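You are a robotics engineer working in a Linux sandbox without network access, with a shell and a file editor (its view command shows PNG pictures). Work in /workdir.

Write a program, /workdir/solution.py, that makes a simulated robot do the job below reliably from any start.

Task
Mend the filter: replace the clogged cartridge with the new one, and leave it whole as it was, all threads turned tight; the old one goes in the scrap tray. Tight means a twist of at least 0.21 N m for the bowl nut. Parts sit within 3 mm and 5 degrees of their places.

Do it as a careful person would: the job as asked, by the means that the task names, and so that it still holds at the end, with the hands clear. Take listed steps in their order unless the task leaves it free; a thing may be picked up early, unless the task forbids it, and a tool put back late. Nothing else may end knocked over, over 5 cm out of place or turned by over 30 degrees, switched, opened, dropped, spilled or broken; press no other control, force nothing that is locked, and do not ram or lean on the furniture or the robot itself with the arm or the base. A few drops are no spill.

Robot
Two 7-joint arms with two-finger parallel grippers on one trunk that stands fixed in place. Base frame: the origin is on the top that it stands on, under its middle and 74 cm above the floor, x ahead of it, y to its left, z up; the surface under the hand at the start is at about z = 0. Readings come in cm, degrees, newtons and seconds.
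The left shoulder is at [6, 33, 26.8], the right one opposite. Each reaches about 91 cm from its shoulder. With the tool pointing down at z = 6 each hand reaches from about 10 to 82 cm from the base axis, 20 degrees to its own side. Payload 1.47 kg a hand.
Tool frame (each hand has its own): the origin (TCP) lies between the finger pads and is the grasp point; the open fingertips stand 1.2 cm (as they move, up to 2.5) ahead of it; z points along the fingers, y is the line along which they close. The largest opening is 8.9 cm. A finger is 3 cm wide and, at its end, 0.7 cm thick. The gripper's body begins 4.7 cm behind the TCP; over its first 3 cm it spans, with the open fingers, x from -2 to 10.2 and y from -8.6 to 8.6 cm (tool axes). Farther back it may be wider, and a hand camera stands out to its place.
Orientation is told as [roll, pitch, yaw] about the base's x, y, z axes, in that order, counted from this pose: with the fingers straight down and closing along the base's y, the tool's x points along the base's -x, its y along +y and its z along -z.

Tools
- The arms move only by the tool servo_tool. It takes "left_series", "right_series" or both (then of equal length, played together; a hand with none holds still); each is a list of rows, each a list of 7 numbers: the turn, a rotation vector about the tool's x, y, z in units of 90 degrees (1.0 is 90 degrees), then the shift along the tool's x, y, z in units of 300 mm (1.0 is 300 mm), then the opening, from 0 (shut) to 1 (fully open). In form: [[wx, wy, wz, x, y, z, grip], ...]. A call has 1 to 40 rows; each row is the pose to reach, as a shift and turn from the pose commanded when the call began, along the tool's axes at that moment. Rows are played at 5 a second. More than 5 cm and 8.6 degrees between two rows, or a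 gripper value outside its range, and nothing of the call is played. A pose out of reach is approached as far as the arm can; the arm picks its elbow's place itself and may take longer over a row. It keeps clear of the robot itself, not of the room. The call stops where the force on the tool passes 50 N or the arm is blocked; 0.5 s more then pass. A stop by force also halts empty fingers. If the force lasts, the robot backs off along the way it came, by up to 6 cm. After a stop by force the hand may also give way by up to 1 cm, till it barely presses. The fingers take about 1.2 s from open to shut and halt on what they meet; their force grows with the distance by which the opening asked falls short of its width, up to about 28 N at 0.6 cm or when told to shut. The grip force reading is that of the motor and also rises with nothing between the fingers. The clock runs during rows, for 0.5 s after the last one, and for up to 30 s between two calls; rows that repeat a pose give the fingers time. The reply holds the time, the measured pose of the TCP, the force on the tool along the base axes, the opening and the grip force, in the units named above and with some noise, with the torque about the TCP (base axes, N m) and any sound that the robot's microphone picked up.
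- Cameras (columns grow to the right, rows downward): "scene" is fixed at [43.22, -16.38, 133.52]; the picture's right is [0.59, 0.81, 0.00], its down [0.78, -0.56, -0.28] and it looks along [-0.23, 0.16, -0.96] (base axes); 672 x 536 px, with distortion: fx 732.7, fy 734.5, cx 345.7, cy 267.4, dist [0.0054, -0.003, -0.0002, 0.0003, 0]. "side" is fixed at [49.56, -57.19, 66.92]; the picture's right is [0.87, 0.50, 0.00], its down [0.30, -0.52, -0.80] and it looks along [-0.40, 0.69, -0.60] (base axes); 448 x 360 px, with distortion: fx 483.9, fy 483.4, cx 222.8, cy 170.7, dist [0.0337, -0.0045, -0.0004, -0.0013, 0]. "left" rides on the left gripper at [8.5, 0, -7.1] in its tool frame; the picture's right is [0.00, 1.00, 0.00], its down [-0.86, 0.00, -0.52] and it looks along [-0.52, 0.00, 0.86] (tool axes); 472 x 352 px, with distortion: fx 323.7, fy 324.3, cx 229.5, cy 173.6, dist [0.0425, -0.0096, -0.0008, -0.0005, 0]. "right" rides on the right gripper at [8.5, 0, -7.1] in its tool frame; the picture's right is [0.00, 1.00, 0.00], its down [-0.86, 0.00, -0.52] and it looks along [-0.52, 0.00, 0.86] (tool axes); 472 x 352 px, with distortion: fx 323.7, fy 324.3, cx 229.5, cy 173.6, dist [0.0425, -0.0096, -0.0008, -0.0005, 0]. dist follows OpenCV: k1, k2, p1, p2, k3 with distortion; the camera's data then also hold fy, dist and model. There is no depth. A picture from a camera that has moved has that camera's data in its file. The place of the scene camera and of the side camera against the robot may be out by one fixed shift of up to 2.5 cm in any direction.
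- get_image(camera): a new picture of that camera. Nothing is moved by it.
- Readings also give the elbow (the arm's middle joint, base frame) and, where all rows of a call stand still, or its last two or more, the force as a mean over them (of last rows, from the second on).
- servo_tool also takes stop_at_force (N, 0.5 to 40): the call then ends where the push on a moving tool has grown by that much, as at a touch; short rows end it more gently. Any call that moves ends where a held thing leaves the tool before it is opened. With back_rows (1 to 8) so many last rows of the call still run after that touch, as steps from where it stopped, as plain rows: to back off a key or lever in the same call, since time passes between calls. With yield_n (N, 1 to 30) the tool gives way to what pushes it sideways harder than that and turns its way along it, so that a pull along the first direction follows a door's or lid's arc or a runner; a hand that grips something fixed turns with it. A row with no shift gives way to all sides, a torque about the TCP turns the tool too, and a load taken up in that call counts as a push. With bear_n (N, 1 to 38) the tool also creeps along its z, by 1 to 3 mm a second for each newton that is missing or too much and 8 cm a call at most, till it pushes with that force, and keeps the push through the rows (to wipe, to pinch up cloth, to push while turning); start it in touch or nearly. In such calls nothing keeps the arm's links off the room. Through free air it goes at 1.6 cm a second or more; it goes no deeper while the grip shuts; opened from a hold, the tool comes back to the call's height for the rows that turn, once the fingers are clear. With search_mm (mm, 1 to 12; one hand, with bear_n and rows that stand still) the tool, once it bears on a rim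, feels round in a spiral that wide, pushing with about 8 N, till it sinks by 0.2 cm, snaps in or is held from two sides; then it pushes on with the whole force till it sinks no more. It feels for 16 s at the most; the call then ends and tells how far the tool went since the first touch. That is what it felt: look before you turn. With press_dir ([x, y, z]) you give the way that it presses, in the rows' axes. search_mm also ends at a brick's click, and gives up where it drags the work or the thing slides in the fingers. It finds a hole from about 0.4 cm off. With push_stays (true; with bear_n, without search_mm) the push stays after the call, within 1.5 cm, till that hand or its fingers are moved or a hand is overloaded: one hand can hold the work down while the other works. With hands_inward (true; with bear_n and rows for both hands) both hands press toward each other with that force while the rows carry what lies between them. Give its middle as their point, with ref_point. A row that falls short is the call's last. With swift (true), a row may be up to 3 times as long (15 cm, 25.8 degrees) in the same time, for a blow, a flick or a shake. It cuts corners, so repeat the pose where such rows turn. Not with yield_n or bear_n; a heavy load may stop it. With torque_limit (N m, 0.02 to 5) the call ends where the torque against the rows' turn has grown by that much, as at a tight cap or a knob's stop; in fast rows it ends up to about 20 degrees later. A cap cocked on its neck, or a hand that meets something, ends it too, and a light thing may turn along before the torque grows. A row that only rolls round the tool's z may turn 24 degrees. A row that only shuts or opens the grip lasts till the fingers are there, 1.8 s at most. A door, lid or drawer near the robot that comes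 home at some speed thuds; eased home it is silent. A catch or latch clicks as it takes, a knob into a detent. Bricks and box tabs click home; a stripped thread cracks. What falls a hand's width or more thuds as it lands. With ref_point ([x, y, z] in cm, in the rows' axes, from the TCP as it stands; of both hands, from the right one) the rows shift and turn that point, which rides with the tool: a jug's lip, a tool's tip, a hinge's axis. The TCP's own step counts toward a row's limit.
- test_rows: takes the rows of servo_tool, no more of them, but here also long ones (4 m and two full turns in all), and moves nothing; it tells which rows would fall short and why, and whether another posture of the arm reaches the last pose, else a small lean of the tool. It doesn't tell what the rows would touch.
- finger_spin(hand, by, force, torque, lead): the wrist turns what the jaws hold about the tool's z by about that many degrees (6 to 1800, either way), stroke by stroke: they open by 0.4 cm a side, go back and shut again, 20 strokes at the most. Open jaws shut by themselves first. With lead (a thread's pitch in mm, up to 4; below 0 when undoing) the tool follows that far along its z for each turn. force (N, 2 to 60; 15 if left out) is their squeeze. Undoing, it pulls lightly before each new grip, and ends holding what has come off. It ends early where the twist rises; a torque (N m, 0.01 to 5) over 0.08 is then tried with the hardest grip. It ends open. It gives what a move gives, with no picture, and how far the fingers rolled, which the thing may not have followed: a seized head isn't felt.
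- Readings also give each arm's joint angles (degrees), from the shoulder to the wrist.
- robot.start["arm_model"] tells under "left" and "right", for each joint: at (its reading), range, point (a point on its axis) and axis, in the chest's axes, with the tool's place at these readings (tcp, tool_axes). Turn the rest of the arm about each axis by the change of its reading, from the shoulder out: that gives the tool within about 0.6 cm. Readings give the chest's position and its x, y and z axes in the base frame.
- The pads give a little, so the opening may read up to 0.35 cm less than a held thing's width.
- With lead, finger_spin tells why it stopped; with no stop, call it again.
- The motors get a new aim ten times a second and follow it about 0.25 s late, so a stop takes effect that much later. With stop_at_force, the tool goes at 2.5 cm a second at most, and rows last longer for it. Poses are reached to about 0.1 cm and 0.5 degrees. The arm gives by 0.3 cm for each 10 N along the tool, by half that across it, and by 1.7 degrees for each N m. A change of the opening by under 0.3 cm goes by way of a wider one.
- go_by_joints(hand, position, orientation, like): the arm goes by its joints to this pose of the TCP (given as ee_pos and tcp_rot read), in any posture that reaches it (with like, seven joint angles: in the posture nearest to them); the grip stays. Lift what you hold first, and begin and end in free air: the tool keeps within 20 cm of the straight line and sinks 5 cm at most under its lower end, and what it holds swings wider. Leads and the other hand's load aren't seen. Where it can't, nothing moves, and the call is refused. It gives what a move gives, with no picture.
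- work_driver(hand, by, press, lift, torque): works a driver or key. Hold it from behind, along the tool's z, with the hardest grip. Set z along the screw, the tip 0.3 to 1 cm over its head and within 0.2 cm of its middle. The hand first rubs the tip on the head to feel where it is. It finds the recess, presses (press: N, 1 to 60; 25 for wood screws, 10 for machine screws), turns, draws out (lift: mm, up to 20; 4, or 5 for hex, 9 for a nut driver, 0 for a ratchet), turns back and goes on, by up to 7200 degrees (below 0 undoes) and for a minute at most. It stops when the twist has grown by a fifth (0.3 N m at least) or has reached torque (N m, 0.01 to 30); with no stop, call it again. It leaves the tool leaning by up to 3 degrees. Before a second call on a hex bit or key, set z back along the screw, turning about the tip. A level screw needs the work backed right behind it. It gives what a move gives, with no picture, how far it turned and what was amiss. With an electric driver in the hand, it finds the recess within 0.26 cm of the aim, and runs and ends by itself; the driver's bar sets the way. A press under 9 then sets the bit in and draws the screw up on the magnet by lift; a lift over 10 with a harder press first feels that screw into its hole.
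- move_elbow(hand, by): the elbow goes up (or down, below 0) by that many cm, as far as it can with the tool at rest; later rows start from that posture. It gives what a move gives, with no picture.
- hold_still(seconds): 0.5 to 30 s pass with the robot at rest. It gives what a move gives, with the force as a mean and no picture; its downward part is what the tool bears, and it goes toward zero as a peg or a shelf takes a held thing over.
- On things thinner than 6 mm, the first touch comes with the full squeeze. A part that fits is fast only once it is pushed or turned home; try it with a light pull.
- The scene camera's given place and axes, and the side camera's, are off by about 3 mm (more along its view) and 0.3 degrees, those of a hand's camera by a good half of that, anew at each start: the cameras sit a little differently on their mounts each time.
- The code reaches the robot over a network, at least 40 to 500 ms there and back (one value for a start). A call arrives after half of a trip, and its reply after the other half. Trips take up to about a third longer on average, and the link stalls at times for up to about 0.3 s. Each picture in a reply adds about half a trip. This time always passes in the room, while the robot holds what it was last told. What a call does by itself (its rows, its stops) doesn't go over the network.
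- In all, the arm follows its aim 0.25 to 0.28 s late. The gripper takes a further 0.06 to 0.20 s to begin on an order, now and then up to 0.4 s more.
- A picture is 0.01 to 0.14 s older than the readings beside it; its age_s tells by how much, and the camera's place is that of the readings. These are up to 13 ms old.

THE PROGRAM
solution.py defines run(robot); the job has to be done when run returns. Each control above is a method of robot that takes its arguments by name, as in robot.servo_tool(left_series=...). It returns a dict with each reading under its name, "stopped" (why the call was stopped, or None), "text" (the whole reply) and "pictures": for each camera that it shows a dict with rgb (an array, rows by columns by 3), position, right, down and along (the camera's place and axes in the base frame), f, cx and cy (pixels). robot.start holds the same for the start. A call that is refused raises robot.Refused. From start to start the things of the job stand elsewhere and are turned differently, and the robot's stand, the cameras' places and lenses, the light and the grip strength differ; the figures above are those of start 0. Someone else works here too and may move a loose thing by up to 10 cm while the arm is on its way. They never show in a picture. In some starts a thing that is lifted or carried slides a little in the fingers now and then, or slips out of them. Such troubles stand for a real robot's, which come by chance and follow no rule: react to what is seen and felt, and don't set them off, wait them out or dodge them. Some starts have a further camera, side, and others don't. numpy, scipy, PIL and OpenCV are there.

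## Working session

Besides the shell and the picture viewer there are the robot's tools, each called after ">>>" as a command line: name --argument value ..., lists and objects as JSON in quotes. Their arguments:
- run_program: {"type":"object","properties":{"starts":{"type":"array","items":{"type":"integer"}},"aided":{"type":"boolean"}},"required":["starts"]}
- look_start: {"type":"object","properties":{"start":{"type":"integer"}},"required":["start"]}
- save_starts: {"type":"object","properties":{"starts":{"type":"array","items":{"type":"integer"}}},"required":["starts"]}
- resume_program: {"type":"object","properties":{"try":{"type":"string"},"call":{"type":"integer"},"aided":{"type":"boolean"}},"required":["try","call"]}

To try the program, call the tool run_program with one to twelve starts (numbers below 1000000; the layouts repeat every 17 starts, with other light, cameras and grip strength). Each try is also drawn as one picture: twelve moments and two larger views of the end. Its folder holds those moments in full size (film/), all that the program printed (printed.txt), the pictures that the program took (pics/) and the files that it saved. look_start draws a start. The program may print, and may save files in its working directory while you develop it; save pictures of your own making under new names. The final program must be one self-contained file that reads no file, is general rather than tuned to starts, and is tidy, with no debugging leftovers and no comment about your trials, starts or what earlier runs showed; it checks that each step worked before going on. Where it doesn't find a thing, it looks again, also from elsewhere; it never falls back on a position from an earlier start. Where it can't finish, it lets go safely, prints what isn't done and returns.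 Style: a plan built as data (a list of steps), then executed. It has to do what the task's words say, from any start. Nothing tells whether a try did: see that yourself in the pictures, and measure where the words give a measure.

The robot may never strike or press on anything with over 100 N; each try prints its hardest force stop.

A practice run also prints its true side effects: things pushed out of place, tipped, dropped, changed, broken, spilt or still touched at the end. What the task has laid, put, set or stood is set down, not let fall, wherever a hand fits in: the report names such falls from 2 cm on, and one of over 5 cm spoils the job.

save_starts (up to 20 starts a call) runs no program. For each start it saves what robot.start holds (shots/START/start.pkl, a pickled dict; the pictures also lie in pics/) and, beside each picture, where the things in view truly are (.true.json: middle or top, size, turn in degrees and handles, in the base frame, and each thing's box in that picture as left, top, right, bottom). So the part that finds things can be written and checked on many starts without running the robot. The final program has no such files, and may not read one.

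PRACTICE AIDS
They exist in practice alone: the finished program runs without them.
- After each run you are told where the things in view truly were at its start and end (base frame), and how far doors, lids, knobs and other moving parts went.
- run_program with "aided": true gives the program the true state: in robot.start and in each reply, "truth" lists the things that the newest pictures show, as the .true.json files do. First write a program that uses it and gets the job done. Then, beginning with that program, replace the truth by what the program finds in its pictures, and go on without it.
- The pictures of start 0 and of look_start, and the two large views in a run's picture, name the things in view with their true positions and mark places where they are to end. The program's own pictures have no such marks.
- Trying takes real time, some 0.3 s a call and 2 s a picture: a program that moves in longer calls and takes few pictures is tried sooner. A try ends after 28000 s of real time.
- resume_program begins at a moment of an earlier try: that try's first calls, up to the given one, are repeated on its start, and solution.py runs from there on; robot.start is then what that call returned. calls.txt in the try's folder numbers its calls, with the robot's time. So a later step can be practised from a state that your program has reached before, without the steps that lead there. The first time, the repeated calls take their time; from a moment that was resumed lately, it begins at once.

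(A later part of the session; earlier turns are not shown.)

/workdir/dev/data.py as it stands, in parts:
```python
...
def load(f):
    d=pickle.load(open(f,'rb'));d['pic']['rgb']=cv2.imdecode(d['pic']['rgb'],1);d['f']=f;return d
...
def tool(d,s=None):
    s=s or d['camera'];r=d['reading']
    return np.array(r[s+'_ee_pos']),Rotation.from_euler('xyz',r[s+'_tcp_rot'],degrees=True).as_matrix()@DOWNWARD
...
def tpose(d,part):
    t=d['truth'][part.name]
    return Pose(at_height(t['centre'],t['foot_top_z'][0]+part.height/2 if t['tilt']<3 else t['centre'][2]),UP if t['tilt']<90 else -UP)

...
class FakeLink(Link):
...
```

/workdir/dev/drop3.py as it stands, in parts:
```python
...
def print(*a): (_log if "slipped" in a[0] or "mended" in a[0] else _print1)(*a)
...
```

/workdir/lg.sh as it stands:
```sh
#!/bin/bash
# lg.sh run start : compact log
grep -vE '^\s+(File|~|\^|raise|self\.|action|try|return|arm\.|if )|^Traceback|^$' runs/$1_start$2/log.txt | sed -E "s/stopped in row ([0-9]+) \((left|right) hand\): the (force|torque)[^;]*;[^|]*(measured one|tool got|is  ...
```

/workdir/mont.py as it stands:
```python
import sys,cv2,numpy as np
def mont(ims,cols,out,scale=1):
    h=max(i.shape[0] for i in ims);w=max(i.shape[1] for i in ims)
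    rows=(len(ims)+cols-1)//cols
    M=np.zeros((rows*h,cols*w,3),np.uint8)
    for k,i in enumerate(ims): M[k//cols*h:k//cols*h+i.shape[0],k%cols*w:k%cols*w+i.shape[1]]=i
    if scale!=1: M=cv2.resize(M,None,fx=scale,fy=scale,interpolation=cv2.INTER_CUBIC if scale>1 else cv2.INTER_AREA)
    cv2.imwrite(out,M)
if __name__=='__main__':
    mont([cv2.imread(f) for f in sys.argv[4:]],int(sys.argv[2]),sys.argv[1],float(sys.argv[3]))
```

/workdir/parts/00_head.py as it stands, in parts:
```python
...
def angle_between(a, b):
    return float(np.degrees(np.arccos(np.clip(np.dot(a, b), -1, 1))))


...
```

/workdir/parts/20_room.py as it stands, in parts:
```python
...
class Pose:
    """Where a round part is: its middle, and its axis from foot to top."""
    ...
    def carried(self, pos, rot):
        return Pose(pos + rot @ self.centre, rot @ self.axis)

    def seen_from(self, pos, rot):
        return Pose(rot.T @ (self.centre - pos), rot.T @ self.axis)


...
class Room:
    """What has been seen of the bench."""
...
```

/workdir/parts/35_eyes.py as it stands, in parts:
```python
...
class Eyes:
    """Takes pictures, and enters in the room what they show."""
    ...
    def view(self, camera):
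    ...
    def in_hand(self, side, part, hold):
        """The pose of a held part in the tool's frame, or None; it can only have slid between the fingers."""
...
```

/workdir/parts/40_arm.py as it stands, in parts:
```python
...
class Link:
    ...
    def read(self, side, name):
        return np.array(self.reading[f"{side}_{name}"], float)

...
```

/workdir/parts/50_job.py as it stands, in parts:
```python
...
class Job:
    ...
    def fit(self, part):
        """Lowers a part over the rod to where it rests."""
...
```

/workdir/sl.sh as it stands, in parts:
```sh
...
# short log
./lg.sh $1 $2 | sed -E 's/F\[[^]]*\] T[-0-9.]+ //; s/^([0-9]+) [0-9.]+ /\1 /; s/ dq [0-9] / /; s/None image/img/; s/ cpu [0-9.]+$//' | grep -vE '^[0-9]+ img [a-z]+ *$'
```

>>> run_program --starts '[306,307,308,309,310,311,312,313,314,315,316,317]' --aided true

```text
start 306: the program ran to its end; ended at 644 s after 380 calls; force stops 0; side effects: none; picture: runs/028_start306/film.png
truly, at the start (base frame, cm): new cartridge middle [10.3, 20.6, 2.8], turned -147.0 degrees; filter bowl middle [16.0, 5.0, 7.2], turned 90.0 degrees; bowl nut middle [16.0, 5.0, 11.2], turned 90.0 degrees; clogged cartridge middle [16.0, 5.0, 6.8], turned 90.0 degrees; scrap top [15.0, -17.0, 0.4], turned 90.0 degrees; scrap tray middle [15.0, -17.0, 1.8], turned 90.0 degrees
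truly, at the end (base frame, cm): new cartridge middle [16.0, 4.9, 6.8], turned 84.0 degrees; filter bowl middle [16.0, 5.0, 7.2], turned 80.0 degrees; bowl nut middle [16.0, 5.0, 11.2], turned -170.0 degrees; clogged cartridge middle [15.0, -17.2, 3.2], turned 71.0 degrees; scrap top [15.0, -17.0, 0.4], turned 90.0 degrees
The bowl nut took a twist of 0.38 N m.
The filter is mended, and the clogged cartridge is in the scrap tray.

start 307: the program ran to its end; ended at 558 s after 368 calls; force stops 0; side effects: none; picture: runs/028_start307/film.png
truly, at the start (base frame, cm): new cartridge middle [20.5, 7.3, 2.8], turned 99.0 degrees; filter bowl middle [45.0, 11.0, 7.2], turned -180.0 degrees; bowl nut middle [45.0, 11.0, 11.2], turned -180.0 degrees; clogged cartridge middle [45.0, 11.0, 6.8], turned 180.0 degrees; scrap top [67.0, 10.0, 0.4], turned 180.0 degrees; vacuum filter leaflet middle [57.3, -23.8, 13.3], turned -170.0 degrees; scrap tray middle [67.0, 10.0, 1.8], turned 180.0 degrees
truly, at the end (base frame, cm): new cartridge middle [45.0, 11.0, 6.8], turned 110.0 degrees; filter bowl middle [45.0, 10.9, 7.2], turned -170.0 degrees; bowl nut middle [45.0, 11.0, 11.2], turned 157.0 degrees; clogged cartridge middle [67.1, 10.3, 3.2], turned -170.0 degrees; scrap top [67.0, 10.0, 0.4], turned 180.0 degrees
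The bowl nut took a twist of 0.34 N m.
The filter is mended, and the clogged cartridge is in the scrap tray.

start 308: the program ran to its end; ended at 598 s after 363 calls; force stops 0; side effects: none; picture: runs/028_start308/film.png
truly, at the start (base frame, cm): new cartridge middle [22.2, 27.6, 2.8], turned 173.0 degrees; filter bowl middle [16.0, 15.0, 7.2], turned 90.0 degrees; bowl nut middle [16.0, 15.0, 11.2], turned 90.0 degrees; clogged cartridge middle [16.0, 15.0, 6.8], turned 90.0 degrees; scrap top [15.0, -7.0, 0.4], turned 90.0 degrees; scrap tray middle [15.0, -7.0, 1.8], turned 90.0 degrees
truly, at the end (base frame, cm): new cartridge middle [16.0, 15.0, 6.8], turned 178.0 degrees; filter bowl middle [16.1, 15.0, 7.2], turned 64.0 degrees; bowl nut middle [16.0, 15.0, 11.2], turned -169.0 degrees; clogged cartridge middle [15.0, -7.1, 3.2], turned 100.0 degrees; scrap top [15.0, -7.0, 0.4], turned 90.0 degrees; scrap tray middle [15.0, -7.0, 1.8], turned 90.0 degrees
The bowl nut took a twist of 0.34 N m.
The filter is mended, and the clogged cartridge is in the scrap tray.

start 309: the program ran to its end; ended at 660 s after 391 calls; force stops 0; side effects: none; picture: runs/028_start309/film.png
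truly, at the start (base frame, cm): new cartridge middle [37.0, -37.6, 2.8], turned -125.0 degrees; filter bowl middle [19.0, -25.0, 7.2], turned -90.0 degrees; bowl nut middle [19.0, -25.0, 11.2], turned -90.0 degrees; clogged cartridge middle [19.0, -25.0, 6.8], turned -90.0 degrees; scrap top [20.0, -3.0, 0.4], turned -90.0 degrees; vacuum filter leaflet middle [57.5, -21.6, 13.3], turned -79.0 degrees; scrap tray middle [20.0, -3.0, 1.8], turned -90.0 degrees
truly, at the end (base frame, cm): new cartridge middle [19.0, -24.9, 6.8], turned -99.0 degrees; filter bowl middle [19.0, -25.0, 7.2], turned -110.0 degrees; bowl nut middle [19.0, -25.0, 11.2], turned -80.0 degrees; clogged cartridge middle [19.8, -2.6, 3.2], turned -60.0 degrees
The bowl nut took a twist of 0.41 N m.
The filter is mended, and the clogged cartridge is in the scrap tray.

start 310: the program ran to its end; ended at 642 s after 414 calls; force stops 0; side effects: none; picture: runs/028_start310/film.png
truly, at the start (base frame, cm): new cartridge middle [20.5, -46.8, 2.8], turned -43.0 degrees; filter bowl middle [24.0, -30.0, 7.2], turned -90.0 degrees; bowl nut middle [24.0, -30.0, 11.2], turned -90.0 degrees; clogged cartridge middle [24.0, -30.0, 6.8], turned -90.0 degrees; scrap top [25.0, -8.0, 0.4], turned -90.0 degrees; vacuum filter leaflet middle [51.0, -42.7, 13.3], turned -79.0 degrees; scrap tray middle [25.0, -8.0, 1.8], turned -90.0 degrees
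truly, at the end (base frame, cm): new cartridge middle [23.9, -30.0, 6.8], turned 135.0 degrees; filter bowl middle [24.0, -30.0, 7.2], turned -73.0 degrees; bowl nut middle [24.0, -30.0, 11.2], turned -113.0 degrees; clogged cartridge middle [24.7, -8.1, 3.2], turned -105.0 degrees; scrap top [25.0, -8.0, 0.4], turned -90.0 degrees
The bowl nut took a twist of 0.37 N m.
The filter is mended, and the clogged cartridge is in the scrap tray.

start 311: the program ran to its end; ended at 637 s after 355 calls; force stops 0; side effects: none; picture: runs/028_start311/film.png
truly, at the start (base frame, cm): new cartridge middle [44.2, 18.0, 2.8], turned -141.0 degrees; filter bowl middle [45.0, 11.0, 7.2], turned 180.0 degrees; bowl nut middle [45.0, 11.0, 11.2], turned 180.0 degrees; clogged cartridge middle [45.0, 11.0, 6.8], turned 180.0 degrees; scrap top [67.0, 10.0, 0.4], turned 180.0 degrees; vacuum filter leaflet middle [56.5, -16.7, 13.3], turned 164.0 degrees
truly, at the end (base frame, cm): new cartridge middle [45.0, 11.0, 6.8], turned -161.0 degrees; filter bowl middle [45.0, 11.1, 7.2], turned -165.0 degrees; bowl nut middle [45.0, 11.0, 11.2], turned 134.0 degrees; clogged cartridge middle [67.2, 10.0, 3.2], turned -161.0 degrees; scrap top [67.0, 10.0, 0.4], turned 180.0 degrees
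The bowl nut took a twist of 0.35 N m.
The filter is mended, and the clogged cartridge is in the scrap tray.

start 312: the program ran to its end; ended at 666 s after 434 calls; force stops 0; side effects: none; picture: runs/028_start312/film.png
truly, at the start (base frame, cm): new cartridge middle [27.2, 23.1, 2.8], turned 1.0 degrees; filter bowl middle [45.0, 11.0, 7.2], turned 180.0 degrees; bowl nut middle [45.0, 11.0, 11.2], turned 180.0 degrees; clogged cartridge middle [45.0, 11.0, 6.8], turned 180.0 degrees; scrap top [67.0, 10.0, 0.4], turned 180.0 degrees; vacuum filter leaflet middle [36.9, -11.7, 13.3], turned 177.0 degrees
truly, at the end (base frame, cm): new cartridge middle [45.0, 11.0, 6.8], turned -34.0 degrees; filter bowl middle [45.0, 10.9, 7.2], turned 180.0 degrees; bowl nut middle [45.0, 11.0, 11.2], turned -28.0 degrees; clogged cartridge middle [67.1, 9.9, 3.2], turned -161.0 degrees; scrap top [67.0, 10.0, 0.4], turned 180.0 degrees; vacuum filter leaflet middle [36.9, -11.7, 13.3], turned 177.0 degrees
Trying to unscrew the bowl nut and set it aside: the bowl nut does not come off its thread.
The bowl nut took a twist of 0.37 N m.
The filter is mended, and the clogged cartridge is in the scrap tray.

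start 313: the program ran to its end; ended at 622 s after 387 calls; force stops 0; side effects: none; picture: runs/028_start313/film.png
truly, at the start (base frame, cm): new cartridge middle [23.3, 31.6, 2.8], turned -26.0 degrees; filter bowl middle [31.1, 25.5, 7.2], turned -135.0 degrees; bowl nut middle [31.1, 25.5, 11.2], turned -135.0 degrees; clogged cartridge middle [31.1, 25.5, 6.8], turned -135.0 degrees; scrap top [47.4, 40.3, 0.4], turned -135.0 degrees; scrap tray middle [47.4, 40.3, 1.8], turned -135.0 degrees; vacuum filter leaflet middle [62.3, 12.6, 13.3], turned -119.0 degrees
truly, at the end (base frame, cm): new cartridge middle [31.2, 25.5, 6.8], turned -36.0 degrees; filter bowl middle [31.1, 25.5, 7.2], turned -130.0 degrees; bowl nut middle [31.1, 25.5, 11.2], turned -90.0 degrees; clogged cartridge middle [47.6, 40.4, 3.2], turned -110.0 degrees; scrap top [47.4, 40.3, 0.4], turned -135.0 degrees
The bowl nut took a twist of 0.34 N m.
The filter is mended, and the clogged cartridge is in the scrap tray.

start 314: the program ran to its end; ended at 561 s after 373 calls; force stops 0; side effects: none; picture: runs/028_start314/film.png
truly, at the start (base frame, cm): new cartridge middle [18.1, -51.7, 2.8], turned -111.0 degrees; filter bowl middle [24.0, -30.0, 7.2], turned -90.0 degrees; bowl nut middle [24.0, -30.0, 11.2], turned -90.0 degrees; clogged cartridge middle [24.0, -30.0, 6.8], turned -90.0 degrees; scrap top [25.0, -8.0, 0.4], turned -90.0 degrees; vacuum filter leaflet middle [60.7, -41.3, 13.3], turned -109.0 degrees; scrap tray middle [25.0, -8.0, 1.8], turned -90.0 degrees
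truly, at the end (base frame, cm): new cartridge middle [24.1, -30.0, 6.8], turned -75.0 degrees; filter bowl middle [24.1, -30.0, 7.2], turned -79.0 degrees; bowl nut middle [24.0, -30.0, 11.2], turned -105.0 degrees; clogged cartridge middle [24.8, -7.7, 3.2], turned -75.0 degrees; scrap top [25.0, -8.0, 0.4], turned -90.0 degrees; vacuum filter leaflet middle [60.7, -41.3, 13.3], turned -109.0 degrees
The bowl nut took a twist of 0.40 N m.
The filter is mended, and the clogged cartridge is in the scrap tray.

start 315: the program ran to its end; ended at 626 s after 414 calls; force stops 0; side effects: none; picture: runs/028_start315/film.png
truly, at the start (base frame, cm): new cartridge middle [24.7, 25.8, 2.8], turned 0.0 degrees; filter bowl middle [16.0, 20.0, 7.2], turned 90.0 degrees; bowl nut middle [16.0, 20.0, 11.2], turned 90.0 degrees; clogged cartridge middle [16.0, 20.0, 6.8], turned 90.0 degrees; scrap top [15.0, -2.0, 0.4], turned 90.0 degrees; scrap tray middle [15.0, -2.0, 1.8], turned 90.0 degrees
truly, at the end (base frame, cm): new cartridge middle [16.1, 20.0, 6.8], turned 16.0 degrees; filter bowl middle [16.0, 19.9, 7.2], turned 94.0 degrees; bowl nut middle [30.4, 19.1, 0.9], turned 94.0 degrees; clogged cartridge middle [15.3, -2.4, 3.2], turned 120.0 degrees; scrap top [15.0, -2.0, 0.4], turned 90.0 degrees
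Trying to set the bowl nut on its thread: the bowl nut slipped out of the fingers.
Trying to set the bowl nut on its thread: the bowl nut does not show on the rod.
Trying to set the bowl nut on its thread: the fingers missed the bowl nut.
Not done: set the bowl nut on its thread; turn the bowl nut tight; take the hands clear

start 316: the program ran to its end; ended at 713 s after 365 calls; force stops 0; side effects: none; picture: runs/028_start316/film.png
truly, at the start (base frame, cm): new cartridge middle [32.9, 4.0, 2.8], turned 108.0 degrees; filter bowl middle [45.0, 11.0, 7.2], turned 180.0 degrees; bowl nut middle [45.0, 11.0, 11.2], turned 180.0 degrees; clogged cartridge middle [45.0, 11.0, 6.8], turned 180.0 degrees; scrap top [67.0, 10.0, 0.4], turned 180.0 degrees; vacuum filter leaflet middle [56.8, -13.4, 13.3], turned -173.0 degrees; scrap tray middle [67.0, 10.0, 1.8], turned 180.0 degrees
truly, at the end (base frame, cm): new cartridge middle [45.0, 11.0, 6.8], turned 127.0 degrees; filter bowl middle [45.1, 11.0, 7.2], turned -179.0 degrees; bowl nut middle [45.0, 11.0, 11.2], turned 124.0 degrees; clogged cartridge middle [67.3, 10.0, 3.2], turned -161.0 degrees; scrap top [67.0, 10.0, 0.4], turned 180.0 degrees; vacuum filter leaflet middle [56.8, -13.4, 13.3], turned -173.0 degrees
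The bowl nut took a twist of 0.35 N m.
The filter is mended, and the clogged cartridge is in the scrap tray.

start 317: the program ran to its end; ended at 615 s after 390 calls; force stops 0; side effects: none; picture: runs/028_start317/film.png
truly, at the start (base frame, cm): new cartridge middle [23.2, -44.1, 2.8], turned 162.0 degrees; filter bowl middle [24.0, -30.0, 7.2], turned -90.0 degrees; bowl nut middle [24.0, -30.0, 11.2], turned -90.0 degrees; clogged cartridge middle [24.0, -30.0, 6.8], turned -90.0 degrees; scrap top [25.0, -8.0, 0.4], turned -90.0 degrees; vacuum filter leaflet middle [58.1, -34.7, 13.3], turned -77.0 degrees; scrap tray middle [25.0, -8.0, 1.8], turned -90.0 degrees; box of nitrile gloves middle [68.0, 27.5, 3.3], turned -15.0 degrees
truly, at the end (base frame, cm): new cartridge middle [24.0, -30.1, 6.8], turned -27.0 degrees; filter bowl middle [24.0, -29.9, 7.2], turned -80.0 degrees; bowl nut middle [24.0, -30.0, 11.2], turned -106.0 degrees; clogged cartridge middle [25.1, -7.9, 3.2], turned -105.0 degrees; scrap top [25.0, -8.0, 0.4], turned -90.0 degrees
The bowl nut took a twist of 0.36 N m.
The filter is mended, and the clogged cartridge is in the scrap tray.
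```

```bash
cd /workdir && ./lg.sh 028 315 | awk '/STEP set the bowl nut/{f=1} f' | sed -E 's/head pan,tilt: \[[^]]*\]//; s/(filter|clogge|scrap|new ca)[^]]*\] y[-0-9]+ t[A-Za-z0-9]+//g; s/^([0-9]+) [0-9.]+ /\1 /; s/ q\[[^]]*\] dq [0-9]+//' | grep -vE 'None image [a-z]+ *$' | awk '/missed/{n++} n<1' | cut -c1-190
```

```text
STEP set the bowl nut on its thread
254 servo r [16.03,19.81,16.65] [0.0,0.8,-100.7] F[0.3,0.4,-0.5] T0.01 w5.12/0.1 
255 go_by r [32.12,16.03,12.72] [-0.1,-0.1,-104.9] F[-0.2,0.1,-1.3] T-0.01 w5.12/0.0 
256 go_by r [32.07,16.02,9.81] [-0.1,-0.1,-104.9] F[0.4,-0.5,-0.2] T0.0 w5.12/0.0 
 locate right bowl nu -> [32.07 16. 0.89][ 0. -0. 1.]
258 servo r [32.03,16.05,6.05] [-0.1,0.0,-104.9] F[0.3,-0.2,0.4] T0.02 w5.12/0.0 sf5 
 locate right bowl nu -> [32.09 16.01 0.89][-0. -0. 1.]
260 servo r [32.12,15.91,2.81] [-0.1,-0.1,-104.9] F[-0.5,0.5,-0.3] T0.03 w5.12/0.1 sf5 
261 servo r [32.11,15.9,2.81] [-0.1,0.0,-104.9] F[0.2,0.6,0.3] T-0.02 w2.96/28.0 bowl n[32.1,16.0,0.9] y176 t0
262 servo r [32.13,16.04,9.81] [-0.1,-0.1,-104.9] F[-1.2,-0.2,-0.3] T-0.02 w2.96/28.1 sf15 bowl n[32.1,16.1,7.9] y176 t0
 in_hand right bowl nu -> [0.07 0. 1.92][-0. -0. -1.]
264 go_by r [20.45,19.49,17.93] [0.6,0.3,-143.1] F[0.0,0.0,-0.2] T0.01 w0.01/21.1 STOP stopped (right hand): the held thing left the tool; the commanded pose is now the measured one bowl n[2
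Trying to set the bowl nut on its thread: the bowl nut slipped out of the fingers.
265 hold_ r [20.45,19.49,17.92] [0.6,0.3,-143.1] F[0.1,-0.3,0.3] T0.0 w0.01/21.7 {'seconds': 2} 
266 servo r [20.45,19.49,17.92] [0.6,0.3,-143.1] F[1.0,0.8,-1.3] T-0.02 w1.49/0.1 
267 servo r [20.48,19.56,20.42] [0.6,0.3,-143.1] F[-0.3,0.4,-1.2] T0.01 w1.49/0.0 sf15 
268 go_by r [15.82,19.96,16.92] [-0.2,0.0,-160.1] F[-0.3,0.6,-0.6] T0.02 w1.49/0.1 
269 servo r [15.84,19.99,16.88] [-0.1,0.0,-160.0] F[-0.5,0.6,0.4] T-0.02 w5.07/0.1 
 on_rod right bowl nu -> None
271 go_by r [17.61,19.33,18.18] [-1.5,-7.7,179.8] F[-0.1,0.5,-0.2] T0.02 w5.07/0.0 
272 go_by r [19.47,18.76,20.73] [-0.2,-14.9,160.2] F[-0.1,-0.3,0.0] T-0.01 w5.07/0.0 
273 servo r [19.52,18.75,20.71] [-0.2,-14.9,160.2] F[0.5,0.6,-0.2] T0.01 w8.91/0.0 
 locate right bowl nu -> None
275 go_by r [16.27,21.32,21.44] [0.2,0.1,-99.8] F[-0.7,-0.3,0.0] T0.02 w8.91/0.1 cpu 2.3
276 servo r [16.26,21.33,21.42] [0.1,0.0,-100.0] F[-0.2,0.2,-0.6] T-0.01 w8.91/0.1 
 locate right bowl nu -> None
278 None image scene cpu 1.9
 survey scene [14.91 -1.9 ]y90 [-4.88 31.04]y101 (clogged [15.34 -2.43 3.15][ 0. -0. 1.]r) (bowl nu [27.34 8.53 0.89][ 0.01 -0. 1. ]r)
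279 go_by r [21.84,17.39,18.0] [1.7,-7.3,-90.5] F[0.3,0.2,0.6] T0.01 w8.91/0.0 cpu 1.9
280 go_by r [26.69,12.12,9.4] [0.0,-14.9,-80.1] F[-0.1,0.3,-0.2] T0.03 w8.91/0.1 
281 servo r [26.71,12.15,9.42] [0.0,-14.9,-80.1] F[0.4,-0.4,0.8] T0.0 w8.91/0.1 
 locate right bowl nu -> [27.53 8.76 0.89][-0. -0. -1.]
283 servo r [26.71,12.15,9.42] [-0.1,-14.9,-80.1] F[0.4,0.3,-0.5] T-0.02 w5.08/0.0 
284 go_by r [28.66,4.91,16.8] [-32.1,13.5,-56.1] F[0.5,0.5,-0.2] T-0.04 w5.08/0.0 
285 go_by r [30.28,5.0,13.01] [-29.1,39.7,-50.4] F[-0.2,0.4,0.2] T0.0 w5.08/0.0 
286 go_by r [34.11,4.89,9.78] [0.1,60.0,-29.9] F[-0.1,-1.4,-0.6] T-0.07 w5.08/0.1 
 locate right bowl nu -> [27.6 8.77 0.89][-0. 0. -1.]
288 servo r [31.41,6.74,4.35] [0.0,59.9,-30.0] F[-0.7,0.8,-0.4] T0.02 w5.08/0.0 sf5 
 locate right bowl nu -> [27.52 8.74 0.89][-0. -0. -1.]
290 servo r [28.87,7.93,2.84] [0.1,59.9,-29.9] F[-0.5,0.4,1.0] T-0.01 w5.08/0.2 sf5 
291 servo r [28.89,7.91,2.85] [0.0,59.9,-30.0] F[0.1,0.1,0.4] T0.0 w2.86/27.5 bowl n[27.5,8.7,0.9] y135 t180
292 servo r [28.84,7.96,9.77] [0.0,59.8,-30.0] F[0.3,-0.6,0.0] T0.03 w2.86/27.6 sf15 bowl n[27.4,8.8,7.8] y135 t180
 in_hand right bowl nu -> [-0.9 0. 2.35][-0.87 -0. 0.5 ]
 survey scene [14.91 -1.9 ]y90 [-4.88 31.04]y101 (clogged [15.34 -2.43 3.15][ 0. -0. 1.]r)
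295 go_by l [-5.99,15.62,55.39] [4.5,-1.6,150.1] F[1.2,0.4,-0.5] T0.0 w8.88/0.1 cpu 1.3
296 go_by l [3.35,14.23,56.56] [9.0,-5.1,179.9] F[1.2,0.9,0.3] T-0.01 w8.88/0.0 
297 go_by l [6.02,9.75,53.92] [0.1,-0.2,176.5] F[0.4,0.9,0.3] T0.0 w8.88/0.0 
298 go_by r [26.59,10.6,11.62] [-33.0,28.2,-40.4] F[-0.6,0.4,0.4] T0.03 w2.86/27.6 bowl n[25.6,9.7,9.5] y156 t141
299 go_by r [29.06,15.15,17.12] [-24.9,-15.2,-45.9] F[0.4,0.2,-0.4] T-0.05 w2.86/27.6 bowl n[29.3,13.4,15.3] y161 t102
300 go_by r [31.01,21.72,10.09] [0.1,-30.0,-60.1] F[0.3,0.1,0.5] T0.0 w2.86/28.1 bowl n[32.0,20.0,8.5] y30 t90
301 None image right bowl n[32.0,20.0,8.4] y30 t90
 in_hand right bowl nu -> None
302 servo r [31.03,21.69,10.1] [0.0,-30.0,-60.1] F[0.2,1.1,-0.5] T0.04 w2.86/28.0 bowl n[32.0,20.0,8.5] y30 t90
303 servo r [31.01,21.63,3.76] [0.0,-30.1,-60.1] F[-0.4,0.1,-0.8] T0.02 w2.86/27.8 sf4 bowl n[32.0,19.9,2.2] y30 t90
304 servo r [31.04,21.72,3.04] [0.0,-30.1,-60.1] F[0.7,-0.5,0.2] T0.0 w2.86/27.8 sf2.5 STOP row10 
305 servo r [31.04,21.71,3.03] [0.0,-30.1,-60.1] F[-0.7,0.3,-0.2] T0.03 w5.13/0.0 
306 servo r [30.22,22.99,5.62] [0.0,-30.1,-60.1] F[0.4,0.8,-0.1] T0.03 w5.13/0.1 
307 servo r [29.31,24.72,10.09] [0.0,-30.1,-60.1] F[0.3,0.2,-0.6] T-0.01 w5.13/0.0 
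 locate right bowl nu -> None
 survey scene [14.91 -1.9 ]y90 [-4.88 31.04]y101 (clogged [15.34 -2.43 3.15][ 0. -0. 1.]r) (bowl nu [31.91 19.84 1.5 ][ 0.49 -0.87 0.02]r)
310 go_by r [28.98,24.63,9.75] [0.1,-16.0,-64.9] F[-0.2,0.4,0.1] T0.02 w5.13/0.1 cpu 1.2
311 go_by r [31.67,21.17,10.73] [-0.1,0.0,-80.0] F[-0.2,0.5,0.3] T0.03 w5.13/0.1 
312 servo r [31.7,21.24,10.75] [-0.1,-0.1,-80.1] F[-0.6,0.1,0.0] T-0.01 w8.89/0.1 
 locate right bowl nu -> [31.99 20.1 1.5 ][ 0.51 -0.86 0. ]
314 servo r [31.7,21.23,10.74] [-0.1,-0.1,-80.1] F[0.1,0.1,-0.9] T0.0 w5.09/0.0 
315 go_by l [0.16,13.15,54.97] [5.1,-2.8,166.6] F[0.3,0.5,0.1] T0.0 w8.88/0.0 
316 go_by l [-3.69,17.57,55.75] [9.5,-6.8,156.2] F[-0.7,0.5,-0.8] T-0.02 w8.88/0.1 
317 go_by l [-14.26,21.38,53.93] [-0.2,0.1,116.9] F[-0.3,0.2,1.4] T0.01 w8.88/0.1 
318 go_by r [32.2,18.88,11.55] [-13.6,-1.6,-137.0] F[-0.4,0.5,0.5] T-0.01 w5.09/0.1 
319 go_by r [33.49,16.86,12.98] [-15.7,-20.9,167.0] F[0.4,0.6,0.6] T0.0 w5.09/0.1 
320 go_by r [34.9,15.09,10.09] [-0.2,-33.0,120.3] F[-0.4,-0.6,-0.1] T-0.02 w5.09/0.1 
 locate right bowl nu -> [32.01 20.04 1.5 ][ 0.5 -0.87 -0. ]
322 servo r [33.8,16.74,5.75] [-0.2,-33.0,120.1] F[1.3,0.7,0.6] T-0.01 w5.09/0.0 sf5 
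 locate right bowl nu -> [32.04 19.95 1.5 ][ 0.49 -0.87 -0. ]
324 servo r [32.99,18.28,3.06] [-0.1,-32.9,119.6] F[-0.1,-0.3,-0.8] T0.0 w5.09/0.1 sf5 
325 servo r [32.99,18.27,3.06] [-0.1,-32.9,119.6] F[-0.2,-0.5,0.1] T0.04 w2.88/27.8 
326 servo r [32.9,18.22,10.06] [-0.1,-32.9,119.6] F[-0.6,-0.8,0.1] T0.0 w2.88/28.3 sf15 bowl n[31.9,19.9,8.5] y30 t90
327 None image right bowl n[31.9,20.0,8.5] y30 t90
 in_hand right bowl nu -> [-0.79 -0. 2.37][ 0.84 0. -0.54]
328 None image scene bowl n[32.0,20.0,8.5] y30 t90
 survey scene [14.91 -1.9 ]y90 [-4.88 31.04]y101 (clogged [15.34 -2.43 3.15][ 0. -0. 1.]r)
329 go_by r [32.44,19.83,12.04] [-37.7,-16.2,-154.5] F[-0.6,-0.5,0.1] T0.01 w2.88/27.6 bowl n[30.6,20.6,10.4] y88 t79 cpu 1.3
330 go_by r [32.61,19.77,15.06] [-39.3,32.9,-90.7] F[0.2,0.1,0.3] T0.0 w2.88/27.6 bowl n[31.1,20.1,13.1] y135 t36
331 go_by r [33.34,19.23,9.86] [-0.2,57.1,-29.9] F[0.5,-0.6,-0.1] T-0.01 w2.88/28.1 bowl n[31.9,20.0,7.9] y165 t0
332 None image right bowl n[32.0,20.0,7.9] y165 t0
 in_hand right bowl nu -> [-0.79 0. 2.38][ 0.84 0. -0.54]
333 servo r [33.39,19.23,9.88] [-0.2,57.1,-30.0] F[0.5,-0.3,0.2] T0.0 w2.88/28.3 
334 servo r [33.39,19.29,3.63] [-0.2,57.1,-30.0] F[-0.4,-0.7,0.1] T-0.01 w2.88/28.4 sf4 bowl n[32.0,20.1,1.6] y165 t0
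335 servo r [33.4,19.23,2.87] [-0.3,57.1,-30.1] F[0.0,0.9,0.5] T0.0 w2.88/27.5 sf2.5 STOP row9 
336 servo r [33.4,19.23,2.86] [-0.3,57.1,-30.1] F[-0.5,-0.7,-0.4] T0.0 w5.1/0.1 
337 servo r [35.53,18.0,4.46] [-0.2,57.1,-30.1] F[0.4,-0.6,0.1] T-0.02 w5.1/0.1 
338 servo r [38.47,16.18,9.82] [-0.2,57.0,-30.1] F[0.2,-0.6,0.1] T-0.01 w5.1/0.1 
 locate right bowl nu -> [32.03 20.02 0.89][ 0. -0. 1.]
340 servo r [38.47,16.22,9.85] [-0.1,57.0,-30.0] F[-0.6,0.5,0.2] T0.0 w5.1/0.1 
341 go_by r [34.29,16.85,12.4] [-8.2,25.6,-28.9] F[-0.1,-0.3,0.5] T-0.03 w5.1/0.0 
342 go_by r [32.11,19.97,9.78] [-0.1,0.1,-30.0] F[0.5,-0.2,-0.3] T-0.04 w5.1/0.1 
 locate right bowl nu -> [32. 20.04 0.89][-0. 0. 1.]
344 servo r [32.06,20.0,6.05] [0.0,0.0,-29.9] F[-0.8,-0.2,-0.7] T-0.04 w5.1/0.1 sf5 
 locate right bowl nu -> [32.01 20.05 0.89][-0. 0. 1.]
346 servo r [32.07,20.01,2.81] [-0.1,0.0,-29.9] F[-1.5,-0.1,-0.1] T0.01 w5.1/0.1 sf5 
347 servo r [32.09,20.01,2.83] [0.0,0.0,-29.9] F[0.4,0.7,-0.2] T0.02 w2.87/27.8 
348 servo r [32.1,20.09,9.8] [0.0,0.0,-29.9] F[1.6,-1.5,0.0] T0.0 w2.87/27.6 sf15 bowl n[32.1,20.1,7.8] y165 t0
 in_hand right bowl nu -> [0.12 0. 1.94][-0. -0. -1.]
350 go_by r [26.13,20.71,13.85] [1.5,-1.7,-78.4] F[0.3,-0.2,0.7] T0.0 w2.87/27.9 bowl n[26.2,20.7,11.9] y116 t3 cpu 1.3
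351 go_by r [19.85,20.5,18.15] [1.3,0.0,-127.3] F[0.3,0.2,-0.4] T0.03 w2.87/27.6 bowl n[19.9,20.5,16.2] y68 t2
352 go_by r [15.73,19.98,17.03] [0.1,0.1,-160.1] F[-0.1,-0.6,0.3] T0.02 w2.87/28.1 bowl n[15.8,20.0,15.1] y35 t0
353 None image right bowl n[15.8,20.0,15.0] y35 t0
 in_hand right bowl nu -> [-0.5 0. 2.49][ 0.06 -0. -1. ]
354 servo r [16.36,20.16,17.1] [0.0,2.9,-159.9] F[0.4,-0.5,0.1] T0.03 w2.87/28.0 sf5 bowl n[16.5,20.2,15.1] y35 t3
 in_hand right bowl nu -> [-0.54 -0. 2.49][ 0.06 -0. -1. ]
356 servo r [16.34,20.18,15.72] [0.0,2.9,-159.9] F[0.0,-0.9,-0.2] T-0.02 w2.87/27.8 sf5 bowl n[16.5,20.2,13.8] y35 t3 cpu 1.1
357 servo r [16.34,20.18,15.76] [0.0,2.9,-159.9] F[0.7,0.1,-0.4] T0.02 w2.87/28.2 sf4 
358 servo r [16.34,20.1,14.45] [0.0,2.9,-159.9] F[-0.7,0.2,-0.3] T0.01 w2.87/27.7 sf3 STOP row13 
359 servo r [16.34,20.1,14.45] [0.0,2.9,-159.9] F[-0.3,0.1,-0.5] T-0.02 w5.14/0.1 bowl n[27.7,20.2,1.7] y67 t103
360 servo r [16.36,20.08,16.61] [-0.1,3.0,-159.9] F[0.0,-0.2,0.6] T0.02 w5.14/0.1 bowl n[30.4,19.1,0.9] y94 t180
 on_rod right bowl nu -> None
Trying to set the bowl nut on its thread: the bowl nut does not show on the rod.
362 hold_ r [16.35,20.1,16.6] [0.0,2.9,-159.9] F[-0.4,0.6,0.4] T0.02 w5.14/0.1 {'seconds': 2} 
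363 servo r [16.33,20.13,20.36] [-0.1,3.0,-159.9] F[0.0,0.0,0.9] T-0.03 w5.14/0.1 sf15 
364 go_by r [15.78,19.99,16.89] [0.3,0.1,-159.9] F[0.5,0.1,-0.7] T-0.02 w5.14/0.0 
365 servo r [15.79,20.01,16.94] [0.2,0.1,-159.9] F[0.8,-0.2,0.5] T0.04 w5.14/0.0 
 on_rod right bowl nu -> None
367 servo r [16.02,19.95,13.07] [0.2,0.1,-159.9] F[0.2,0.8,0.3] T-0.01 w5.14/0.1 sf6 
368 servo r [16.02,19.96,13.07] [0.2,0.1,-159.9] F[-0.1,0.6,0.2] T-0.01 w5.14/0.0 
369 servo r [15.97,19.97,13.11] [0.2,-0.1,125.0] F[0.1,-0.1,-0.7] T-0.02 w5.14/0.1 
370 servo r [15.97,19.98,13.11] [0.1,-0.1,125.0] F[0.2,-0.1,-0.3] T0.0 w5.14/0.0 sf6 
371 servo r [16.0,20.0,13.1] [0.1,-0.2,125.0] F[1.2,-0.5,0.3] T-0.01 w0.56/28.0 
372 servo r [15.97,20.0,13.09] [0.1,-0.1,125.0] F[0.4,0.8,0.3] T0.01 w5.11/0.1 
```

```bash
cd /workdir && ./lg.sh 028 312 | awk '/STEP unscrew/{f=1} /STEP lift/{f=0} f' | sed -E 's/head pan,tilt: \[[^]]*\]//; s/(filter|clogge|scrap|new ca)[^]]*\] y[-0-9]+ t[A-Za-z0-9]+//g; s/^([0-9]+) [0-9.]+ /\1 /; s/ q\[[^]]*\] dq [0-9]+//' | grep -E 'bowl n|Trying' | sed -n '1,8p;22,32p' | cut -c1-170
```

```text
STEP unscrew the bowl nut and set it aside
 on_rod left bowl nu -> 10.28
52 servo l [45.02,11.02,13.1] [-0.1,-0.1,-104.7] F[7.5,-0.6,-0.5] T-0.01 w2.89/27.9 bowl n[45.0,11.0,11.2] y-30 t0
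58 servo l [45.01,10.99,13.18] [0.1,0.3,-104.9] F[4.3,0.9,-0.3] T-0.01 w2.88/27.8 bowl n[45.0,11.0,11.3] y120 t0
64 servo l [45.02,11.09,13.25] [0.2,0.0,-105.2] F[4.1,4.8,1.1] T-0.04 w2.87/28.4 bowl n[45.0,11.0,11.3] y-90 t0
70 servo l [45.0,11.06,13.25] [0.1,0.1,-104.7] F[1.7,4.4,0.4] T-0.02 w2.88/27.6 bowl n[45.0,11.0,11.3] y60 t0
76 servo l [45.06,11.16,13.35] [0.2,0.0,-105.3] F[0.4,5.4,1.2] T-0.04 w2.92/27.8 bowl n[45.0,11.0,11.4] y-150 t0
82 servo l [45.02,11.06,13.34] [-0.1,0.0,-104.8] F[-0.1,1.6,1.9] T-0.05 w2.84/27.9 bowl n[45.0,11.0,11.4] y0 t0
148 servo l [45.01,11.01,13.63] [0.1,-0.1,-105.0] F[1.2,4.5,0.0] T-0.01 w2.9/28.2 bowl n[45.0,11.0,11.9] y-154 t0
150 servo l [44.98,10.91,13.75] [0.1,-0.1,-105.5] F[0.0,-0.5,-0.3] T-0.02 w5.11/0.1 bowl n[45.0,11.0,11.8] y-146 t0
153 servo l [45.01,10.79,13.67] [0.1,0.1,105.0] F[2.1,0.4,-0.1] T0.02 w2.9/27.5 bowl n[45.0,11.0,11.8] y-145 t0
154 servo l [45.01,11.17,13.69] [0.2,0.2,-105.2] F[2.9,3.7,0.3] T-0.01 w2.9/28.0 bowl n[45.0,11.0,11.8] y4 t0
156 servo l [44.91,10.84,13.88] [-0.1,-0.4,-105.0] F[-0.6,0.7,-0.1] T-0.01 w5.12/0.0 bowl n[45.0,11.0,11.8] y-11 t0
159 servo l [45.08,10.75,13.82] [0.1,0.2,105.0] F[3.5,0.9,-0.1] T0.01 w3.02/27.9 bowl n[45.0,11.0,11.8] y-10 t0
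160 servo l [44.93,10.72,13.77] [-0.2,-0.2,-106.0] F[-0.9,-0.9,0.1] T-0.3 w2.95/28.1 bowl n[45.0,11.0,11.8] y-9 t0
168 servo l [44.99,10.94,13.81] [0.1,-0.2,-104.0] F[1.1,0.0,-0.4] T0.0 w5.0/0.1 bowl n[45.0,11.0,11.8] y-17 t0
171 servo l [44.98,11.09,13.68] [-0.2,-0.1,105.0] F[-0.9,-0.2,-0.2] T-0.02 w3.01/27.6 bowl n[45.0,11.0,11.8] y-16 t0
172 servo l [45.01,10.87,13.66] [-0.1,0.1,-105.1] F[-3.2,-3.0,0.8] T-0.03 w3.01/27.7 bowl n[45.0,11.0,11.8] y134 t0
174 servo l [45.03,11.12,13.95] [0.2,0.2,-105.1] F[0.7,1.0,0.3] T-0.02 w5.09/0.1 bowl n[45.0,11.0,11.8] y131 t0
```

```bash
cd /workdir && cat dev/inh.py; python3 dev/inh.py runs/028_start315/v03{01,49,53,55}_right.pkl; ./lg.sh 028 312 | awk '$1+0>=124&&$1+0<=184' | sed -E 's/head pan,tilt: \[[^]]*\]//; s/(filter|clogge|scrap|new ca)[^]]*\] y[-0-9]+ t[A-Za-z0-9]+//g; s/^([0-9]+) [0-9.]+ /\1 /; s/ q\[[^]]*\] dq [0-9]+//; s/servo l //' | grep -E 'sf3|/2[78]' | grep -v ',10[45]' | cut -c1-170
```

```text
exec(open('dev/data.py').read())
ims=[]
for f in sys.argv[1:]:
    d=load(f);v=mkview(d);p,R=tool(d)
    part=min(PARTS,key=lambda q:norm(np.array(d['truth'][q.name]['centre'])-(p+R[:,2]*q.grip))+abs(2*q.radius-d['reading'][d['camera']+'_grip_width']))
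    q,ps=fit(v,part,square_hold(part).carried(p,R),(.5,.5,8),.8)
    q2,p2=fit(v,part,Pose(ps.centre,-R[:,2]),(.5,.5,.01),.3)
    t=tpose(d,part).seen_from(p,R).centre
    ims.append(draw(v,part,p2,size=420,txt=f'{f[-14:-4]} q{q:.2f} {q2:.2f}\n{p2.seen_from(p,R).centre}\ntrue{t}'))
cv2.imwrite('v/a.png',np.vstack([np.hstack((ims[k:k+3]+[ims[0]*0]*3)[:3]) for k in range(0,len(ims),3)]))
124 [44.99,11.0,13.67] [0.1,-0.1,-105.1] F[1.6,2.6,2.4] T-0.02 w2.92/27.5 bowl n[45.0,11.0,11.7] y-29 t0
125 [44.99,11.0,13.67] [0.1,-0.1,-105.0] F[0.3,0.3,-0.2] T0.04 w2.92/28.6 sf3 STOP row2 
130 [45.02,11.01,13.68] [-0.1,0.0,-104.7] F[1.8,2.1,-0.5] T-0.04 w2.88/27.4 bowl n[45.0,11.0,11.8] y121 t0
131 [45.01,11.01,13.68] [0.1,0.1,-104.3] F[3.1,2.4,0.3] T0.01 w2.88/27.7 sf3 STOP row3 
136 [45.02,11.06,13.79] [-0.3,0.2,-105.5] F[2.5,4.4,2.0] T0.01 w2.93/28.2 bowl n[45.0,11.0,11.8] y-89 t1
137 [45.02,11.06,13.83] [-0.4,0.3,-105.4] F[0.7,1.1,-0.3] T0.01 w2.93/28.3 sf3 STOP row4 
142 [45.0,11.0,13.74] [0.1,0.1,-104.6] F[1.0,3.0,-0.4] T0.04 w2.9/27.8 bowl n[45.0,11.0,11.8] y61 t0
143 [44.97,10.94,13.95] [-0.1,0.2,-104.5] F[1.3,2.5,0.1] T-0.01 w2.9/28.2 sf3 STOP row4 
148 [45.01,11.01,13.63] [0.1,-0.1,-105.0] F[1.2,4.5,0.0] T-0.01 w2.9/28.2 bowl n[45.0,11.0,11.9] y-154 t0
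149 [44.99,10.98,13.87] [0.1,0.0,-105.4] F[0.8,1.9,0.6] T0.0 w2.9/27.7 sf3 STOP row4 
154 [45.01,11.17,13.69] [0.2,0.2,-105.2] F[2.9,3.7,0.3] T-0.01 w2.9/28.0 bowl n[45.0,11.0,11.8] y4 t0
155 [45.0,11.13,13.9] [0.1,0.1,-105.0] F[2.8,1.5,0.3] T0.0 w2.9/27.7 sf3 STOP row5 
160 [44.93,10.72,13.77] [-0.2,-0.2,-106.0] F[-0.9,-0.9,0.1] T-0.3 w2.95/28.1 bowl n[45.0,11.0,11.8] y-9 t0
161 [44.94,10.73,13.77] [-0.3,-0.3,-105.9] F[-3.4,-1.1,1.6] T-0.31 w2.95/28.0 sf3 STOP row2 
166 [44.92,10.64,13.56] [0.0,0.0,-105.0] F[0.1,-2.8,0.4] T-0.42 w2.97/27.6 
167 [44.94,10.72,13.81] [0.1,-0.2,-104.0] F[-1.2,-2.3,0.0] T0.01 w2.97/27.9 sf3 STOP row3 
172 [45.01,10.87,13.66] [-0.1,0.1,-105.1] F[-3.2,-3.0,0.8] T-0.03 w3.01/27.7 bowl n[45.0,11.0,11.8] y134 t0
173 [45.02,10.94,14.05] [-0.1,-0.2,-105.1] F[-1.7,-2.5,-0.3] T0.01 w3.01/28.0 sf3 STOP row5 
178 [44.98,10.93,13.83] [0.3,0.1,-104.9] F[-1.2,-2.1,-0.6] T0.01 w2.99/28.7 bowl n[45.0,11.0,12.0] y-78 t0
179 [45.0,10.94,13.93] [0.3,0.2,-105.1] F[-0.7,-1.7,-0.3] T-0.05 w2.99/27.9 sf3 STOP row3 
184 [45.01,10.96,13.68] [0.0,0.0,-104.9] F[-0.4,-3.5,0.2] T-0.01 w2.98/28.2 bowl n[45.0,11.0,11.9] y75 t0
```

View /workdir/v/a.png

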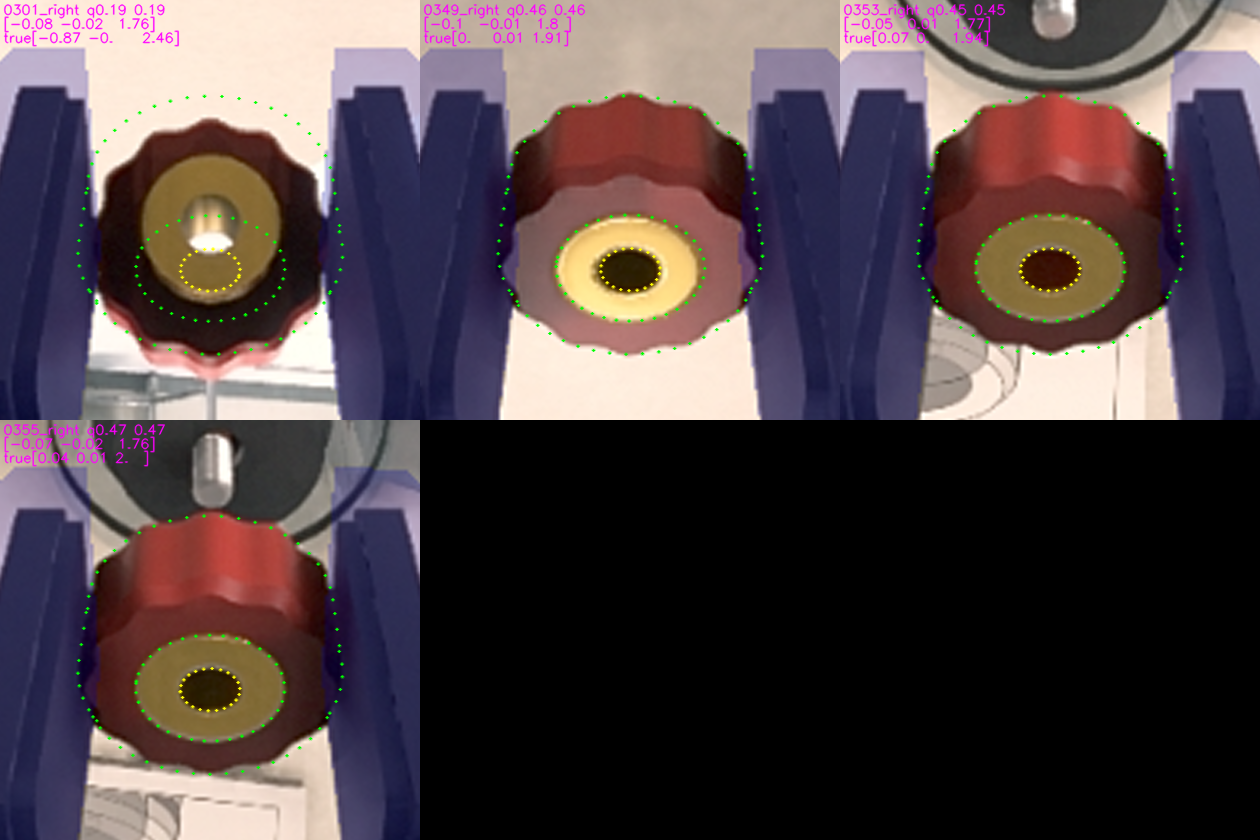

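```bash
cd /workdir && cat > dev/inh2.py <<'E'
exec(open('dev/data.py').read())
import re
def samples(pat,part):
    for run in sorted(glob.glob(pat)):
        L=open(f'{run}/log.txt').read().split('\n');mt={}
        for i,l in enumerate(L):
            if l.startswith('   nut'): mt={L[i-1].split()[3]:np.array(re.findall(r'-?[\d.]+',l),float)[3:]}
            if l.startswith('   in_hand') and part.name[:7].strip() in l:
                n,_,_,cam=L[i-1].split()[:4];d=load(f'{run}/v{int(n):04d}_{cam}.pkl');p,R=tool(d);t=d['truth'][part.name]
                if cam not in mt or t['tilt']>2 or R[2,2]>-.99: continue
                e=Eyes(FakeLink(d),Room());e.mounts.update(mt);h=tpose(d,part).seen_from(p,R);h.centre[1]=0
                yield run[-12:]+':'+n,e,cam,h
E
cat > /tmp/t.py <<'E'
exec(open('dev/inh2.py').read())
part=globals()[sys.argv[1]];rng=np.random.default_rng(0);E=[];Q=[]
for name,e,cam,h in samples('runs/02[1235678]*',part):
    v=e.view(cam);e.view=lambda c:v;row=[]
    Q.append(fit(v,part,h.carried(*e.link.tool(cam)),(.5,.5,8),.8)[0])
    for off in ([0,0,0],[rng.uniform(-.4,.4),0,-.7]):
        r=e.in_hand(cam,part,Pose(h.centre+off,h.axis));row+=[*(r.centre-h.centre)[::2],angle_between(r.axis,h.axis)] if r else [np.nan]*3
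    E.append(row)
E=np.array(E);print(part.name,len(E),'q',np.percentile(Q,[0,5,50,95]),'nan',np.isnan(E).sum(0));print(np.nanpercentile(E,[0,2,16,50,84,98,100],axis=0))
E
export OMP_NUM_THREADS=1; python3 /tmp/t.py NUT > /tmp/a & (python3 /tmp/t.py BOWL; python3 /tmp/t.py NEW) > /tmp/b; wait; cat /tmp/a /tmp/b
```

```text
bowl nut 205 q [0.41 0.46 0.69 0.88] nan [0 0 0 0 0 0]
[[-0.16 -0.    0.   -0.36 -0.19  0.1 ]
 [-0.09 -0.    0.   -0.28 -0.14  0.1 ]
 [-0.05 -0.    0.   -0.15 -0.06  0.37]
 [-0.    0.    0.1  -0.03  0.04  0.94]
 [ 0.06  0.    0.2   0.09  0.16  1.78]
 [ 0.13  0.    0.39  0.18  0.28  2.65]
 [ 0.17  0.11  1.21  0.23  0.33  3.12]]
filter bowl 203 q [0.65 0.81 0.95 0.99] nan [0 0 0 0 0 0]
[[-0.21 -0.    0.   -0.23 -0.1   0.  ]
 [-0.16 -0.    0.   -0.18 -0.07  0.02]
 [-0.12 -0.    0.   -0.13 -0.03  0.1 ]
 [-0.06  0.    0.1  -0.07  0.01  0.2 ]
 [-0.    0.    0.2  -0.02  0.07  0.3 ]
 [ 0.05  0.    0.3   0.04  0.11  0.46]
 [ 0.08  0.    0.3   0.06  0.13  1.18]]
new cartridge 115 q [0.5  0.72 0.84 0.9 ] nan [0 0 0 0 0 0]
[[-0.14 -0.    0.   -0.2  -0.7   0.  ]
 [-0.11 -0.    0.   -0.16 -0.57  0.07]
 [-0.07 -0.    0.   -0.09 -0.05  0.19]
 [-0.03  0.    0.1  -0.04  0.02  0.33]
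 [ 0.05  0.    0.2   0.03  0.07  0.55]
 [ 0.1   0.    0.3   0.28  0.11  2.07]
 [ 0.12  0.    1.5   0.53  0.15  3.57]]
```

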